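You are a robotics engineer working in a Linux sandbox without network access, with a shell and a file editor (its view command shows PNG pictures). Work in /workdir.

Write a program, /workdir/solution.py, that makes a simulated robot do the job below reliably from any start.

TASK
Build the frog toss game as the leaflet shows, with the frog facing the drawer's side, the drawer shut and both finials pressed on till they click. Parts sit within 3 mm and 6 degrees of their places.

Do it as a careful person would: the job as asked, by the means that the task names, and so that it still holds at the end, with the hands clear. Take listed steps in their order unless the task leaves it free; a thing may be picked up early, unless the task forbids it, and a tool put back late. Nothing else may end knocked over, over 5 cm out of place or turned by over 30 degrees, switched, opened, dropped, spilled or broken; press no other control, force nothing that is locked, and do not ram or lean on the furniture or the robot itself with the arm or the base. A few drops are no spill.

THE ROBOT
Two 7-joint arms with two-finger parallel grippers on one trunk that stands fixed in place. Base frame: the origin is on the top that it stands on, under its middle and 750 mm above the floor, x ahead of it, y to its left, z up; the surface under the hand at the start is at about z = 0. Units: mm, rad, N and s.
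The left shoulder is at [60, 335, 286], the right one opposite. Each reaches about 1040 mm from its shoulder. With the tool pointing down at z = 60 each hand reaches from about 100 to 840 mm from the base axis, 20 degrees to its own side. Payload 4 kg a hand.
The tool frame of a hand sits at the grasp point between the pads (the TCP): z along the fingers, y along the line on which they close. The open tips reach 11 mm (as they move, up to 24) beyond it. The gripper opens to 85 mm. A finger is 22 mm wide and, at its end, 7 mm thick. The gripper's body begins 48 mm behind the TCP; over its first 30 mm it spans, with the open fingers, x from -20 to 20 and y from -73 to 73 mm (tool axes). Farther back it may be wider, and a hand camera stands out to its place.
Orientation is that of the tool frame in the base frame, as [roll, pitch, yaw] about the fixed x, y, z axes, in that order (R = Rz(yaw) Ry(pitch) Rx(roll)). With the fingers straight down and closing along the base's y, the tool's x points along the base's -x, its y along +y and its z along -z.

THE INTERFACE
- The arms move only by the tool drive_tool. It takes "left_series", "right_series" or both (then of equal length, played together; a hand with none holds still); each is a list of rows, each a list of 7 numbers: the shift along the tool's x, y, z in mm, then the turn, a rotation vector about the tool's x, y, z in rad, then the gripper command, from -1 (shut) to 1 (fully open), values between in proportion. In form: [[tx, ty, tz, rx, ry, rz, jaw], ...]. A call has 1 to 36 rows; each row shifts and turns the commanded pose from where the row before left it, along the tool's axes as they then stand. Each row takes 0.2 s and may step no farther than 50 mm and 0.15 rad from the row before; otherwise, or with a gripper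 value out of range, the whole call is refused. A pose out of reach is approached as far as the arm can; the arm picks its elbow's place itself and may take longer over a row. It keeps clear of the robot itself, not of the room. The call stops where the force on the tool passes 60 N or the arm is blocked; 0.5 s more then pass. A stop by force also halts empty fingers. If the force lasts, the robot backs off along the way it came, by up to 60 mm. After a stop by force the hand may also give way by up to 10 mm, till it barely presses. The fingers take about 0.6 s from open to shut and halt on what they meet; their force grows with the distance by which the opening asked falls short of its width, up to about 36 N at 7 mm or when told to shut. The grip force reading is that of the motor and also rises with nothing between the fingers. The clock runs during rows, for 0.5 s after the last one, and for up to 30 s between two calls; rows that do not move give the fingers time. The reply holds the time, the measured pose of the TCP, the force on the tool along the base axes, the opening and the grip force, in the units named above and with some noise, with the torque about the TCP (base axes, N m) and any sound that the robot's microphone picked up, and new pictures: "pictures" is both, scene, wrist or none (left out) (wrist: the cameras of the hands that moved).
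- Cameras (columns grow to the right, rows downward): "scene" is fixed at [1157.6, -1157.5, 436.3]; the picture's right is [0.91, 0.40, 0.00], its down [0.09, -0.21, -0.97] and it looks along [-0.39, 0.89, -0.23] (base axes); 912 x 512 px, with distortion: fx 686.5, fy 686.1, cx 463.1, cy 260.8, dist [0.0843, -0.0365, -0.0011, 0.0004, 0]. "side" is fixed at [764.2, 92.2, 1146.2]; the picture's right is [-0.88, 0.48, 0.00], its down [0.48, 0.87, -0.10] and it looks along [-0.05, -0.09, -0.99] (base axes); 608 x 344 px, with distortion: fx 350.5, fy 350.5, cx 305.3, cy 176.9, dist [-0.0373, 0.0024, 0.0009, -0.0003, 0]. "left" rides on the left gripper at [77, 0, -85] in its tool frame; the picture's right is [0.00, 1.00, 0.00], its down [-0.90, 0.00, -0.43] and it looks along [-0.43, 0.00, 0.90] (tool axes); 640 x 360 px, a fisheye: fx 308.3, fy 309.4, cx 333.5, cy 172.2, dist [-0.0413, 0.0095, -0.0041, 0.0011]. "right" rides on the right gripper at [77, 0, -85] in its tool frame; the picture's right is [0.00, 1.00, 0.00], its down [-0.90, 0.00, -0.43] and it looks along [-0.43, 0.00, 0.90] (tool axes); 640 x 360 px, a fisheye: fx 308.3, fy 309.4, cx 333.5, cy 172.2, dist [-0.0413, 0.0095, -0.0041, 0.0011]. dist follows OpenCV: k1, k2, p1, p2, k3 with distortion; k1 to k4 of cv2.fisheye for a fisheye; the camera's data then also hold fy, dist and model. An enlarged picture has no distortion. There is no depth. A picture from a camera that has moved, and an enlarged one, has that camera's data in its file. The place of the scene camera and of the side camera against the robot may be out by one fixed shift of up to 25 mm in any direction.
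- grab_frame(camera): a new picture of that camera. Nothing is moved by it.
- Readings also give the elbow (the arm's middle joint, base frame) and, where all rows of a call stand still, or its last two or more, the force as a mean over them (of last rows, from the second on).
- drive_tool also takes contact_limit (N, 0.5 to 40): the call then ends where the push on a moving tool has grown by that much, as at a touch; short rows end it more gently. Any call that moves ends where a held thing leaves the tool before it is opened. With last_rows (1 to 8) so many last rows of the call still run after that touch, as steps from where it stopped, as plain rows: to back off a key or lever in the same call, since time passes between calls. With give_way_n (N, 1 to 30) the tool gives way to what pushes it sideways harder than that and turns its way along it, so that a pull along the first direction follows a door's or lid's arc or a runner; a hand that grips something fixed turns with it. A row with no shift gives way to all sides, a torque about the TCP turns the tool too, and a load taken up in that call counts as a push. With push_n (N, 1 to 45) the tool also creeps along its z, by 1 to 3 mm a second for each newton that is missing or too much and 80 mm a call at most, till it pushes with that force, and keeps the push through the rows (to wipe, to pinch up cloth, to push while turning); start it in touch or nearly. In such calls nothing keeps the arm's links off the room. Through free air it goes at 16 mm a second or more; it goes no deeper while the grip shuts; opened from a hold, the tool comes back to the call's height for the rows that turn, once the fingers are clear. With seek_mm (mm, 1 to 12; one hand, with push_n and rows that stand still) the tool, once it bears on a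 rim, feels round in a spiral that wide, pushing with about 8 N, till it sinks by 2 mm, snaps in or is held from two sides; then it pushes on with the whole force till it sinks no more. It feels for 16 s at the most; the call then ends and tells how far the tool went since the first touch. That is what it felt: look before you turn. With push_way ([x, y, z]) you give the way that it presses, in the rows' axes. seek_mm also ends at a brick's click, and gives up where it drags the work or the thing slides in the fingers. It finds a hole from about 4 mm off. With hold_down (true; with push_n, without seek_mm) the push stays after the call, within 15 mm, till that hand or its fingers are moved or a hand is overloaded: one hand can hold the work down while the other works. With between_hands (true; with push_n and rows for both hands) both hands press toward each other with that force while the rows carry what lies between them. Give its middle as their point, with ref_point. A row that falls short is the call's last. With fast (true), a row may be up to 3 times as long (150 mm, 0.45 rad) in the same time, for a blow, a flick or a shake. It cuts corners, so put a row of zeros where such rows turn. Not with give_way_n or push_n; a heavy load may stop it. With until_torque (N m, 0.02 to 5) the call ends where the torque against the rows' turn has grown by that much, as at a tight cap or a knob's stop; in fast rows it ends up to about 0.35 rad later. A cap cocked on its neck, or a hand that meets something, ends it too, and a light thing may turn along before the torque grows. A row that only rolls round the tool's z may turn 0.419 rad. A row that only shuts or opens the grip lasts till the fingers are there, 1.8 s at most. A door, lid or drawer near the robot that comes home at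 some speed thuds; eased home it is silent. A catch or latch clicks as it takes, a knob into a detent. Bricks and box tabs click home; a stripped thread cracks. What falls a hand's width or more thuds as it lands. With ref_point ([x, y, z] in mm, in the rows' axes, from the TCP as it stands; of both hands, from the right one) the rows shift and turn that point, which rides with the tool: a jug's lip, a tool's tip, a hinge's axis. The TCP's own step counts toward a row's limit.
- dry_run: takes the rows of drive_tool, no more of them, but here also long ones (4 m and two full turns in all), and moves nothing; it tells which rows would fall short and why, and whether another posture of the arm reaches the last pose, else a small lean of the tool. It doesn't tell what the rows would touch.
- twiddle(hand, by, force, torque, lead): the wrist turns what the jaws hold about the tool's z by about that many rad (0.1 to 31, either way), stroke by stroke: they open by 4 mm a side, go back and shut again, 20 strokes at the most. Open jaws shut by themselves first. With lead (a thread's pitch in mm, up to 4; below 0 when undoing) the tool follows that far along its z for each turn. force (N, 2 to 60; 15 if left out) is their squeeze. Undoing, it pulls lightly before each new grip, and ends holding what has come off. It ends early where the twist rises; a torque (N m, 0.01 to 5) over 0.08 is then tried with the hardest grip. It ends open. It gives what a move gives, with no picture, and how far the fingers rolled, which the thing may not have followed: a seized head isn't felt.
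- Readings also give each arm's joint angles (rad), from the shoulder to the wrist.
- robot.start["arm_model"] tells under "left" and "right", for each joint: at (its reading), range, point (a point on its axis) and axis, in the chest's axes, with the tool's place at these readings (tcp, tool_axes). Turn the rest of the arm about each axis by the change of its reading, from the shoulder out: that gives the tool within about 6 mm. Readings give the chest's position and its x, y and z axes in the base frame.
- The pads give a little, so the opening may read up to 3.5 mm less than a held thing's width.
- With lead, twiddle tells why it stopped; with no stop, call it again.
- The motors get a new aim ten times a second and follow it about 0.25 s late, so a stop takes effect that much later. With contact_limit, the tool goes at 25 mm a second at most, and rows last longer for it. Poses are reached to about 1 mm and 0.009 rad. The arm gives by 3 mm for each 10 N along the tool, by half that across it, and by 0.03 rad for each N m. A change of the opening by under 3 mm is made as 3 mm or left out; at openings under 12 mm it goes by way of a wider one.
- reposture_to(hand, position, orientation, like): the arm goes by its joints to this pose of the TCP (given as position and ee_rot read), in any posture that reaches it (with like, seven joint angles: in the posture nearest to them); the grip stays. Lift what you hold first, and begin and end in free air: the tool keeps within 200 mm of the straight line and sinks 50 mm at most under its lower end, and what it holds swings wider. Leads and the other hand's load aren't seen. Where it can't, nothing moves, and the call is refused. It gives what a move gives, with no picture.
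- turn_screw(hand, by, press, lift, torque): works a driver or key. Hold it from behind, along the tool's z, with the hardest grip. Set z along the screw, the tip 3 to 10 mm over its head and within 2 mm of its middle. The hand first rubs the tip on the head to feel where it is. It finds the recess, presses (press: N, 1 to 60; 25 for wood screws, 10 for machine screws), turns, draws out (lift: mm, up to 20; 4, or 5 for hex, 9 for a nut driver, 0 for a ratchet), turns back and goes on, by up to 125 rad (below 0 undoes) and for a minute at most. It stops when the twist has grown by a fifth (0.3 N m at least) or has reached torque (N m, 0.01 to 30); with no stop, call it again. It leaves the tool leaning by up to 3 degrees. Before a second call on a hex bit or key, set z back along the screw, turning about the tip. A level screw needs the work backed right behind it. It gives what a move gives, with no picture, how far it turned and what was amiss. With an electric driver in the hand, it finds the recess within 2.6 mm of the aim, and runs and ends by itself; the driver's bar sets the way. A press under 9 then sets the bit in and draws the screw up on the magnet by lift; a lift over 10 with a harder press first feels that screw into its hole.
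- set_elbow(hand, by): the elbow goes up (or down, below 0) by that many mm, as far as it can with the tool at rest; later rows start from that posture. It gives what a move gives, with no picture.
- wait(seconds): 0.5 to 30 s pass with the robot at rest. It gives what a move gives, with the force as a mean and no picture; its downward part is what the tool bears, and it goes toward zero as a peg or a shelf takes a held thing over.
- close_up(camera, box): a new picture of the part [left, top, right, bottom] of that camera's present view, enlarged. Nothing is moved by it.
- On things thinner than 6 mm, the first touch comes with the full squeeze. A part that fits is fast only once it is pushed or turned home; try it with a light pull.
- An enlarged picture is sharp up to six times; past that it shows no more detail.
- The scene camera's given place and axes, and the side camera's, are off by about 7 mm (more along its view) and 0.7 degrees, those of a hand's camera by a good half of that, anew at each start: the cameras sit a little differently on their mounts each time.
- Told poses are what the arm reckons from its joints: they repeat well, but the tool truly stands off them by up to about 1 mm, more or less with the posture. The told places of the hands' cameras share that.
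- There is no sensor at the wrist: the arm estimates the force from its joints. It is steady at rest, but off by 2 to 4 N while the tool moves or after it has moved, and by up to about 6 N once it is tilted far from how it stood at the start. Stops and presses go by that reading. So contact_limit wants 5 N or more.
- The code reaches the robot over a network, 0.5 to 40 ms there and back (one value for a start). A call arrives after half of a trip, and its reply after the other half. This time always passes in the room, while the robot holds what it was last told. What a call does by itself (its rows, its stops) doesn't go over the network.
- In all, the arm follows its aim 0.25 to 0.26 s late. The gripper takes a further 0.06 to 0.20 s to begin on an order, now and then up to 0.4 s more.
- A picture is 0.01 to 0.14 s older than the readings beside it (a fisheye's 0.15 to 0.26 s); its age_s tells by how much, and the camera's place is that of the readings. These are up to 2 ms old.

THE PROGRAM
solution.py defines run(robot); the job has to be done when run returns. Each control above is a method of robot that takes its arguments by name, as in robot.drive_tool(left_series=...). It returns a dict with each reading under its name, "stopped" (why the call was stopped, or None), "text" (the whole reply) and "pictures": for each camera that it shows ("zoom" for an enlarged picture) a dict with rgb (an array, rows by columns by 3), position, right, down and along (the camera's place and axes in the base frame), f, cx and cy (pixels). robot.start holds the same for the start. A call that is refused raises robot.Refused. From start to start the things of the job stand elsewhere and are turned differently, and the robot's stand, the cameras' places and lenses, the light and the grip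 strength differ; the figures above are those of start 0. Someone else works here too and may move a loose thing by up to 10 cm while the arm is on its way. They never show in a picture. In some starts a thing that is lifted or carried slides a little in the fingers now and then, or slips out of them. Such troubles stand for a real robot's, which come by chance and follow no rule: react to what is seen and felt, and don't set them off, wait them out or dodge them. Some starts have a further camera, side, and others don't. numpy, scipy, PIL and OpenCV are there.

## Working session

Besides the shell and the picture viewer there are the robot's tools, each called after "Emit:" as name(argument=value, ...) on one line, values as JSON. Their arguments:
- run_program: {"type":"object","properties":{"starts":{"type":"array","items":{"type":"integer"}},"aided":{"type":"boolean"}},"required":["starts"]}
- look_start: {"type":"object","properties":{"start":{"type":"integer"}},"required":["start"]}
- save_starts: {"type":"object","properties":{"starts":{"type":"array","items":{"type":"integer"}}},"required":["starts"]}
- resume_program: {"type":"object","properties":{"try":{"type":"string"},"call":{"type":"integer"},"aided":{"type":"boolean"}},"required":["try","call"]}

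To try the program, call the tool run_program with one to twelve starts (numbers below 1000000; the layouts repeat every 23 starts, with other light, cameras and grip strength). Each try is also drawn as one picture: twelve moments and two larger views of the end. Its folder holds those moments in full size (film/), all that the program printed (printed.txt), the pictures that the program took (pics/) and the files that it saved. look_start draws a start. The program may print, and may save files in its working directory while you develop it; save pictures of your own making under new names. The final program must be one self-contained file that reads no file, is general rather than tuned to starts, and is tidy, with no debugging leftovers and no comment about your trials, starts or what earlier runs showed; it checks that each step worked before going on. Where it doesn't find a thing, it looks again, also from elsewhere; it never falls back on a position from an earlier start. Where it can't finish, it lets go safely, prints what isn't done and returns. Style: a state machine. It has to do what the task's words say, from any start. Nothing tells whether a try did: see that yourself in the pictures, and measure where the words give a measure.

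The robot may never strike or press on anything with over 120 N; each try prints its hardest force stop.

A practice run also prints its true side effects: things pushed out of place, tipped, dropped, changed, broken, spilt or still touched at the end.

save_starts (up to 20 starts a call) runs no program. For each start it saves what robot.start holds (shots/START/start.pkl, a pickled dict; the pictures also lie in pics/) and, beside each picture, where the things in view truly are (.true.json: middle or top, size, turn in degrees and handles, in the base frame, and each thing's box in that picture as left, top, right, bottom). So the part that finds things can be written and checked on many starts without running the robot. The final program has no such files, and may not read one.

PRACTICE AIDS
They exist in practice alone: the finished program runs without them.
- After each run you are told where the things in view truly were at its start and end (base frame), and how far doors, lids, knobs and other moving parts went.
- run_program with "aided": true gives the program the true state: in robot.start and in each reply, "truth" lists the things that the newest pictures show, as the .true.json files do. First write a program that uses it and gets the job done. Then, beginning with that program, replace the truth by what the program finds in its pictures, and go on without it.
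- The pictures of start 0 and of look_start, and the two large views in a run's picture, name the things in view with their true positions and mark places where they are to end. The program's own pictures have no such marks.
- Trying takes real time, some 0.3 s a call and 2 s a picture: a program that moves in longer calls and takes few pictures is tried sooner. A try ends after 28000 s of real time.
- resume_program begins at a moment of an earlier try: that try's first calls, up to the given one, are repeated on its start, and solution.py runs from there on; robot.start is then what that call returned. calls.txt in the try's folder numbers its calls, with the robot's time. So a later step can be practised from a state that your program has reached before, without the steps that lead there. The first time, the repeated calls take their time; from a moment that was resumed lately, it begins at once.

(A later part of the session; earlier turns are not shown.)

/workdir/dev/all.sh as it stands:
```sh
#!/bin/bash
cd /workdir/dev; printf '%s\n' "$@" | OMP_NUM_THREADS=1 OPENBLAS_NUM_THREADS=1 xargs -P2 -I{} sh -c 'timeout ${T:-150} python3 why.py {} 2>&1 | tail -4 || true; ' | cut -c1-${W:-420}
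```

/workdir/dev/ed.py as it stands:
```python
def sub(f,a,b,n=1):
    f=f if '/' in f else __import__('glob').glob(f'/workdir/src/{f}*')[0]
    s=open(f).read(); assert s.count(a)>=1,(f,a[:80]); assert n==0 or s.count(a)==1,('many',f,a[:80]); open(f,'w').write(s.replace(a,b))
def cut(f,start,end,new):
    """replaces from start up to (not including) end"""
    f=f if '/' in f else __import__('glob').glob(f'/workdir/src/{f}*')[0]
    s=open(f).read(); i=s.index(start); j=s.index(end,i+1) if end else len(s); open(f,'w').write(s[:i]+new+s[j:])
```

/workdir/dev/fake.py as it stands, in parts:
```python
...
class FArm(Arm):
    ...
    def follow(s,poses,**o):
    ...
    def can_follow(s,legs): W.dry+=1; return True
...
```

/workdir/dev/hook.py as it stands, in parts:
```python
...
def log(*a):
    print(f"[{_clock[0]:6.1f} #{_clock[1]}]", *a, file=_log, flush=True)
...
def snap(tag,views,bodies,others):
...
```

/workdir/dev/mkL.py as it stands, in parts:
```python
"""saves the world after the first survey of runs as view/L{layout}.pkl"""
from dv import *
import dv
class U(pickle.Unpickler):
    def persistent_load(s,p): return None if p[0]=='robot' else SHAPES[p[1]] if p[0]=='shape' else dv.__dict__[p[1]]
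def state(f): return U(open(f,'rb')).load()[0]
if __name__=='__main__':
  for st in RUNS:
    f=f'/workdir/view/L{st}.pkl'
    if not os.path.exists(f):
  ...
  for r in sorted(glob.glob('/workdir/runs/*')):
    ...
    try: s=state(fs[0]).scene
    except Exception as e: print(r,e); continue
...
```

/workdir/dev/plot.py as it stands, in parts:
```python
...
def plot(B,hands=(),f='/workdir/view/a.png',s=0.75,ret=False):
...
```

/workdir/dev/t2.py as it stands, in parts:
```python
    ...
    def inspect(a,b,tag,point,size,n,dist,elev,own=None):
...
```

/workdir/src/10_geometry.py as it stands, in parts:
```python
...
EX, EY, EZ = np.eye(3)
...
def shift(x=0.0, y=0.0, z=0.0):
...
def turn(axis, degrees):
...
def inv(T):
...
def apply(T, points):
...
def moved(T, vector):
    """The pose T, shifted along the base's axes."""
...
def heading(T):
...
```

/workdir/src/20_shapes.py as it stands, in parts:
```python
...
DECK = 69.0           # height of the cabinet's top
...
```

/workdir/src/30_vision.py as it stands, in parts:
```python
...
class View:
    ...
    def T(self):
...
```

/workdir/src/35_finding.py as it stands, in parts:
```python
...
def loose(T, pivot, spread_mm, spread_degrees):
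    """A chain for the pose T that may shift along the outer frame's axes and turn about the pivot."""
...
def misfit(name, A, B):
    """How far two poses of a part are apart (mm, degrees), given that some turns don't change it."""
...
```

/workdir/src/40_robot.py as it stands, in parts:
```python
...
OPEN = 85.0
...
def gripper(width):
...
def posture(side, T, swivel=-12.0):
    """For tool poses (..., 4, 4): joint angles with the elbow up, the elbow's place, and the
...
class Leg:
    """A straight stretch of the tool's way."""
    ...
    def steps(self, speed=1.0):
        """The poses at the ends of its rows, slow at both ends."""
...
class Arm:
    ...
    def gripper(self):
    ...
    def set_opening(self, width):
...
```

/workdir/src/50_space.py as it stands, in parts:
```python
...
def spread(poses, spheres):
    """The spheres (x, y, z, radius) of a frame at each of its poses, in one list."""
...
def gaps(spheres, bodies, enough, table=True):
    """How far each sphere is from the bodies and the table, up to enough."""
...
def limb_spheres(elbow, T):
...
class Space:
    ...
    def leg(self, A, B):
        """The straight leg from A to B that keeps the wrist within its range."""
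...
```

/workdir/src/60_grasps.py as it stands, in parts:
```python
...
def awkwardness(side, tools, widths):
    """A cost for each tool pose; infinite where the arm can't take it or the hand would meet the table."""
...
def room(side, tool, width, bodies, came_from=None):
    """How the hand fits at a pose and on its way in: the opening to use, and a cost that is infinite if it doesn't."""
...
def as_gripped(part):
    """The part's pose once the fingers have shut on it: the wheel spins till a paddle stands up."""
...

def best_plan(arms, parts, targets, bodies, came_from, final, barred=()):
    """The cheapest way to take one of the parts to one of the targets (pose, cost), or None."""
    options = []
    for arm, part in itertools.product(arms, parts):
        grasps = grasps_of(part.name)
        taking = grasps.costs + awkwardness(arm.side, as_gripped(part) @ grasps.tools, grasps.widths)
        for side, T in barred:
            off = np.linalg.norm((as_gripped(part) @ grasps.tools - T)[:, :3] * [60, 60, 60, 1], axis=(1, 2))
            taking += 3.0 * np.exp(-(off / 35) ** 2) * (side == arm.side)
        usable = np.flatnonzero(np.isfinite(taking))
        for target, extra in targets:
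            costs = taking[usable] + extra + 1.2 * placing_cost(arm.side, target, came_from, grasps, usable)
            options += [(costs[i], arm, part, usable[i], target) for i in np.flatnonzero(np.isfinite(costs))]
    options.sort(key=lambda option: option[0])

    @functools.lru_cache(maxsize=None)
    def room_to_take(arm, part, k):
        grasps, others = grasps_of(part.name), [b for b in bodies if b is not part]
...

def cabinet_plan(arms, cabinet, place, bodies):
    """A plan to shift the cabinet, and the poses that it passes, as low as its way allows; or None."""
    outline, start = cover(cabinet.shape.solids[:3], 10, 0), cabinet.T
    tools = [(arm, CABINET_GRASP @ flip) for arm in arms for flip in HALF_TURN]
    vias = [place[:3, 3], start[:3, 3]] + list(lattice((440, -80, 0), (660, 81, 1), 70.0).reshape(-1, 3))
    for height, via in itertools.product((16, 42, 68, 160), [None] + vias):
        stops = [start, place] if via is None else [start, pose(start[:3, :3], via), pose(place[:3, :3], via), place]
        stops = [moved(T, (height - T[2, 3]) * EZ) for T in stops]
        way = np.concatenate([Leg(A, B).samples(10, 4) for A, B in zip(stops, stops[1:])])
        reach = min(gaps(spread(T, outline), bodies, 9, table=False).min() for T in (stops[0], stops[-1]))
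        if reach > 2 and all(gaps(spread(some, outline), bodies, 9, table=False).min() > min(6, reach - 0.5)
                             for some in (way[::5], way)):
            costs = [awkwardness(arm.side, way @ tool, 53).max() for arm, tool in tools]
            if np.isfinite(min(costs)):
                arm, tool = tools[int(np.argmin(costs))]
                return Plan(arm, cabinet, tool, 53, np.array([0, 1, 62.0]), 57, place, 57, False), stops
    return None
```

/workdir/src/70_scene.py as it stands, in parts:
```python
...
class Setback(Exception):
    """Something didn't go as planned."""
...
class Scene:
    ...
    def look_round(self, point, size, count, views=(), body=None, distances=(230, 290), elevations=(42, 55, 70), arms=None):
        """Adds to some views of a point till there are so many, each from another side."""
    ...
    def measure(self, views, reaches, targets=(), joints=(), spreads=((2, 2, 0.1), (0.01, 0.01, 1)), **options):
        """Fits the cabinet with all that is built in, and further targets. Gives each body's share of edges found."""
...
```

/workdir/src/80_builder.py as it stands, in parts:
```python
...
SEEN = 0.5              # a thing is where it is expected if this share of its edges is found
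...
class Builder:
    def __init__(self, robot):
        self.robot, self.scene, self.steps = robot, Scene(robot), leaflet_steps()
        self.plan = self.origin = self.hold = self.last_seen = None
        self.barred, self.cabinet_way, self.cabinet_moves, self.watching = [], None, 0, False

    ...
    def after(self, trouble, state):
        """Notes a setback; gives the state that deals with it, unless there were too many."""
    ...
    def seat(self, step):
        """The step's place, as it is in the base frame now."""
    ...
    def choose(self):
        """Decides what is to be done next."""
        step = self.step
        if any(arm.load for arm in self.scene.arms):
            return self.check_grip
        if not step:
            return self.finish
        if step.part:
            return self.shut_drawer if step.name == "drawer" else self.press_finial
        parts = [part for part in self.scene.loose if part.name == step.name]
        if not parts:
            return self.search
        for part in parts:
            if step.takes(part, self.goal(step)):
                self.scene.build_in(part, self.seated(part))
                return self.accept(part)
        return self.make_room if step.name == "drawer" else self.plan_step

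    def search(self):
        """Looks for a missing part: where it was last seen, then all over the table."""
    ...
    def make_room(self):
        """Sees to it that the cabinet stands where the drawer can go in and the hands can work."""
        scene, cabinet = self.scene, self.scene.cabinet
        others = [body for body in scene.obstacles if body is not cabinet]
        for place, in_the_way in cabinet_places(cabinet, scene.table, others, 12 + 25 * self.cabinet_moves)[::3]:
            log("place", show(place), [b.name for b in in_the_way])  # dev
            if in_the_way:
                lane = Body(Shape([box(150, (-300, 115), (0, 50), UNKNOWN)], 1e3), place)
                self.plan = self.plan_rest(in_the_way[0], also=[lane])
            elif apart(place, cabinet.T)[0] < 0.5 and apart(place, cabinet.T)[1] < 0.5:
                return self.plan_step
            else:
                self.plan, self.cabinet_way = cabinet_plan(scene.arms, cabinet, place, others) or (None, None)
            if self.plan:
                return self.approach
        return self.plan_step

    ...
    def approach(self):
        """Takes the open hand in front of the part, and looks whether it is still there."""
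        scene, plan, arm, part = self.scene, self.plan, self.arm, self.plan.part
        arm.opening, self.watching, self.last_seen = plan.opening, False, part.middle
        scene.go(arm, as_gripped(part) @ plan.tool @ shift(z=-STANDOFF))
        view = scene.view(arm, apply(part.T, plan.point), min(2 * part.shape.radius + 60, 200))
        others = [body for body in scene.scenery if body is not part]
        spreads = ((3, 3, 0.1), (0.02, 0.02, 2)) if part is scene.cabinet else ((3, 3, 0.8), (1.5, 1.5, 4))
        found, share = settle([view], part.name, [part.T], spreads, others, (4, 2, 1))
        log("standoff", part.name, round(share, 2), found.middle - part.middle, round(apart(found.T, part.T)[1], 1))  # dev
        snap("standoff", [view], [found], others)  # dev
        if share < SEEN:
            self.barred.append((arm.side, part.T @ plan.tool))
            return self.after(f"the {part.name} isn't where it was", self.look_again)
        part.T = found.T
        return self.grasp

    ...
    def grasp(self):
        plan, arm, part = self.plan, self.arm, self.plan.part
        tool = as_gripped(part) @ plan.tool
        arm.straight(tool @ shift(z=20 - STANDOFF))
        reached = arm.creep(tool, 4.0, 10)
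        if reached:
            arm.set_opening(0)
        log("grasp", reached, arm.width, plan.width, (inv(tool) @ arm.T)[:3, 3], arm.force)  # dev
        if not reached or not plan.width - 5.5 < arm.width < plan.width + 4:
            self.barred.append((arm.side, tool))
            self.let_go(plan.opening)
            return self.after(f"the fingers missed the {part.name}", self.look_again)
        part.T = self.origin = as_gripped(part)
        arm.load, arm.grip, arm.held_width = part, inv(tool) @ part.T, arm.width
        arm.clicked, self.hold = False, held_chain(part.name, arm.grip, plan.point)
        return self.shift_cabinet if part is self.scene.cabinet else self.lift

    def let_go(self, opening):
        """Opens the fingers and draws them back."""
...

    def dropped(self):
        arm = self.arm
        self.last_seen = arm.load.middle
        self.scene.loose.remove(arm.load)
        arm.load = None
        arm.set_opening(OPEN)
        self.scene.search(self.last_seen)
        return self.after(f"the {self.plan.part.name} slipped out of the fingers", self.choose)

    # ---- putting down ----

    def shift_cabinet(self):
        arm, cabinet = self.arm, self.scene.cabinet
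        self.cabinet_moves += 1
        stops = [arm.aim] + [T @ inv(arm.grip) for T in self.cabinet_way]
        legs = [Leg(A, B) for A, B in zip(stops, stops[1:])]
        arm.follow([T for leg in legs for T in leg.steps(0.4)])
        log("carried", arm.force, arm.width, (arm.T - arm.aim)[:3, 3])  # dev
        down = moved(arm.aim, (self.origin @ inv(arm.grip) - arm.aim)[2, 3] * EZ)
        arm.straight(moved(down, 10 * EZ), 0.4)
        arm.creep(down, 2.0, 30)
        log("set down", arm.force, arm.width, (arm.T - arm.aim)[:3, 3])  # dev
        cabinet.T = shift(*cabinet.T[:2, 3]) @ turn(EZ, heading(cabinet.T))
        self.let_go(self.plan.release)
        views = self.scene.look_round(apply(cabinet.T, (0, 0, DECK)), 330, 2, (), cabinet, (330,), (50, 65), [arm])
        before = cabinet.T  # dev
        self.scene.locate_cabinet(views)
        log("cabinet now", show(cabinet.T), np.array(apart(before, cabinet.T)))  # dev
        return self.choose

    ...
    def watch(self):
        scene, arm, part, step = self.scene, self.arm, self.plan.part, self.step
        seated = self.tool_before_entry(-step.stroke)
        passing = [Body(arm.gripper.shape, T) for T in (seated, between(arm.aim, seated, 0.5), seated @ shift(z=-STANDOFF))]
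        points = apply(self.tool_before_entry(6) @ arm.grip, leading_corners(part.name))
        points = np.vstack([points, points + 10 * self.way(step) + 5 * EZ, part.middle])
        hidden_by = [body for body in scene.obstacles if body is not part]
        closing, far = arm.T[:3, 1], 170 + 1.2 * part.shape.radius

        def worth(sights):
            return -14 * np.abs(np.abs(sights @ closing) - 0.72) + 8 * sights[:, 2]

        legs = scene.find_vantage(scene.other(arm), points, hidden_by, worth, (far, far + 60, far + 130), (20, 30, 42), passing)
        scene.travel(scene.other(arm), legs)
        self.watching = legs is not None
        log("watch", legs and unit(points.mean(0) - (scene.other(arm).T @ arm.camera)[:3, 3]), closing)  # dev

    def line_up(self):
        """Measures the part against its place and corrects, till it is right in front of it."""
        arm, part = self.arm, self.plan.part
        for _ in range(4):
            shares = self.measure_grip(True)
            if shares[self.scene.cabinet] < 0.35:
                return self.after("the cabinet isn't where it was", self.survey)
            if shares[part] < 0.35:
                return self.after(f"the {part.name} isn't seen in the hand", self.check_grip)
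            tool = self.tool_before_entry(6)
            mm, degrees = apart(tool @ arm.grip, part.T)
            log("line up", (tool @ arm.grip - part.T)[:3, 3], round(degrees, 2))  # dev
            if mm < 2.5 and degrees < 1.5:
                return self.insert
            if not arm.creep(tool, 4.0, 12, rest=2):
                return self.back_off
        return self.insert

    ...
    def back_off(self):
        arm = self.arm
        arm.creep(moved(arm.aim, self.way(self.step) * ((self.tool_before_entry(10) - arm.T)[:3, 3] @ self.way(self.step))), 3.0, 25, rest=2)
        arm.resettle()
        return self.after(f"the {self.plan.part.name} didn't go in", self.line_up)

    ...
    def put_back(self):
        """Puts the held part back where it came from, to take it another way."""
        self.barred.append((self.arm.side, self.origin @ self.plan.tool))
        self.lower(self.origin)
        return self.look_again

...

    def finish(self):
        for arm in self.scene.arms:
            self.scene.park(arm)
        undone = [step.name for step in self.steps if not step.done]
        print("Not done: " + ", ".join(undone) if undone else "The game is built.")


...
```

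```bash
cd /workdir/dev && cat >> p4.py <<'E'
for r,k in R[:3]:
    print([ (round(float(awkwardness(a.side,tools[k][None],22)[0]),1), room(a.side,tools[k],22,O,40*EZ), room(a.side,tools[k],22,O)) for a in s.arms])
    for opening in (30,22):
        sp=spread([moved(tools[k],z*EZ) for z in (0,4,10,20,40)],gripper(opening).fine); print([(round(gaps(sp,[x],5,table=False).min(),1),x.name) for x in O if gaps(sp,[x],5,table=False).min()<4])
    print(gaps(limb_spheres(posture(1,tools[k])[1],tools[k]),s.obstacles,50).min())
E
python3 p4.py | tail -12 | cut -c1-200
```

```text
[(inf, (31, 0.8), (31, 0.8)), (8.2, (31, 0.8), (31, 0.8))]
[(np.float64(2.8), 'wood tray')]
[]
49.92026129334903
[(inf, (31, 0.8), (31, 0.8)), (5.6, (31, 0.8), (31, 0.8))]
[(np.float64(2.8), 'wood tray')]
[]
49.92026129334903
[(inf, (31, 0.8), (31, 0.8)), (6.1, (31, 0.8), (31, 0.8))]
[(np.float64(2.8), 'wood tray')]
[]
30.86650743678274
```

```bash
cd /workdir/dev && python3 - <<'E'
from ed import *
sub('60','''        for side, T in barred:
            off = np.linalg.norm((as_gripped(part) @ grasps.tools - T)[:, :3] * [60, 60, 60, 1], axis=(1, 2))
            taking += 3.0 * np.exp(-(off / 35) ** 2) * (side == arm.side)
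''','''        taking += distrust(barred, arm.side, as_gripped(part) @ grasps.tools)
''')
sub('60','''def best_plan(''','''def distrust(barred, side, tools):
    """A cost for tool poses that are like those which have failed."""
    return sum(3 * np.exp(-(((tools - T)[..., :3, :] * [60, 60, 60, 1] / 35) ** 2).sum((-1, -2))) for s, T in barred if s == side)


def best_plan(''')
sub('60','def cabinet_plan(arms, cabinet, place, bodies):','def cabinet_plan(arms, cabinet, place, bodies, barred):')
sub('60','''awkwardness(arm.side, way @ tool, 53).max() for arm''','''awkwardness(arm.side, way @ tool, 53).max() + distrust(barred, arm.side, start @ tool) for arm''')
sub('80','cabinet_plan(scene.arms, cabinet, place, others)','cabinet_plan(scene.arms, cabinet, place, others, self.barred)')
cut('80','    def shift_cabinet','        log("carried"','''    def shift_cabinet(self):
        """Lifts the cabinet a little, takes it to its new place and looks where it has come to stand."""
        arm, cabinet = self.arm, self.scene.cabinet
        stops = [arm.aim] + [T @ inv(arm.grip) for T in self.cabinet_way]
        legs = [Leg(A, B) for A, B in zip(stops, stops[1:])]
        if not arm.can_follow(legs):
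            self.barred.append((arm.side, arm.aim))
            self.let_go(self.plan.release)
            return self.after("the arm can't take the cabinet that way", self.choose)
        if not arm.follow([T for leg in legs for T in leg.steps(0.4)]):
            raise Setback(f"the cabinet didn't get to its place: {arm.stopped}")
        self.cabinet_moves += 1
''')
cut('80','    def dropped','    # ---- putting down','''    def dropped(self):
        """Looks for a part that has slipped out of the fingers."""
        scene, arm, part = self.scene, self.arm, self.plan.part
        arm.load, self.last_seen = None, part.middle
        arm.set_opening(OPEN)
        if part is scene.cabinet:
            part.T = shift(*part.T[:2, 3]) @ turn(EZ, heading(part.T))
        else:
            scene.loose.remove(part)
            scene.search(self.last_seen)
        return self.after(f"the {part.name} slipped out of the fingers", self.survey if part is scene.cabinet else self.choose)

''')
sub('80','''            if shares[part] < 0.35:
''','''            if shares[part] < 0.35:
                self.plan.failures += 1
''')
sub('80','''        return self.after(f"the {self.plan.part.name} didn't go in", self.line_up)''','''        self.plan.failures += 0.5
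        return self.after(f"the {self.plan.part.name} didn't go in", self.check_grip)''')
sub('80','''        if not step:
            return self.finish
''','''        if not step:
            return self.inspect
''')
sub('80','''    def finish(self):''','''    def inspect(self):
        """Looks at the finished game from several sides."""
        scene, first = self.scene, self.steps[0]
        views = scene.look_round(apply(scene.cabinet.T, (0, -10, DECK + 20)), 380, 4, (), scene.cabinet, (400,), (45, 60))
        shares = scene.measure(views, (4, 2, 1))
        log("inspect", len(views), np.array(list(shares.values())), np.array(misfit("drawer", first.part.T, self.seat(first))))  # dev
        snap("inspect", views, list(scene.built), scene.scenery)  # dev
        if shares[first.part] > SEEN and misfit("drawer", first.part.T, self.seat(first))[0] > 1.8:
            first.done = False
            return self.after("it has come open", self.choose)
        for step in self.steps:
            step.done = shares[step.part] > 0.25
        return self.finish

    def finish(self):''')
sub('80','''        arm.opening, self.watching, self.last_seen = plan.opening, False, part.middle
''','''        arm.opening, self.last_seen = plan.opening, part.middle
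        self.barred.append((arm.side, as_gripped(part) @ plan.tool))     # should it fail, another grasp comes first
''')
sub('80','''            self.barred.append((arm.side, part.T @ plan.tool))
''','')
sub('80','''            self.barred.append((arm.side, tool))
''','')
sub('80','''            self.barred.append((arm.side, arm.aim))
''','')
sub('80','''        self.barred.append((self.arm.side, self.origin @ self.plan.tool))
''','')
sub('80','''        self.watching = legs is not None
''','')
sub('80','self.cabinet_moves, self.watching = [], None, 0, False','self.cabinet_moves = [], None, 0')
E
./all.sh 17 0 3 8; cd .. && dev/build.sh dev/hook.py
```

```text
== 0: cab [557.  53.],105 -> [500.  30.],-10 rows 2913 dry 74 cpu 14 rests [] nowatch 0 []
      The game is built. x1 | hand gap -0.2 tall post in insert finial x1
== 17: cab [496.  55.],-163 -> [490.  40.],-20 rows 3100 dry 78 cpu 23 rests ['short post'] nowatch 0 []
      The game is built. x1
== 3: cab [597.  56.],-14 -> [490.  30.],-10 rows 3035 dry 82 cpu 28 rests ['short post'] nowatch 0 ['plan_step/short post 14s']
      The game is built. x1
== 8: cab [606.  -8.],-26 -> [510.  60.],0 rows 3300 dry 88 cpu 49 rests ['frog', 'finial', 'finial'] nowatch 0 ['plan_step/finial 22s']
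      The game is built. x1 | hand gap -0.2 tall post in insert finial x1
```

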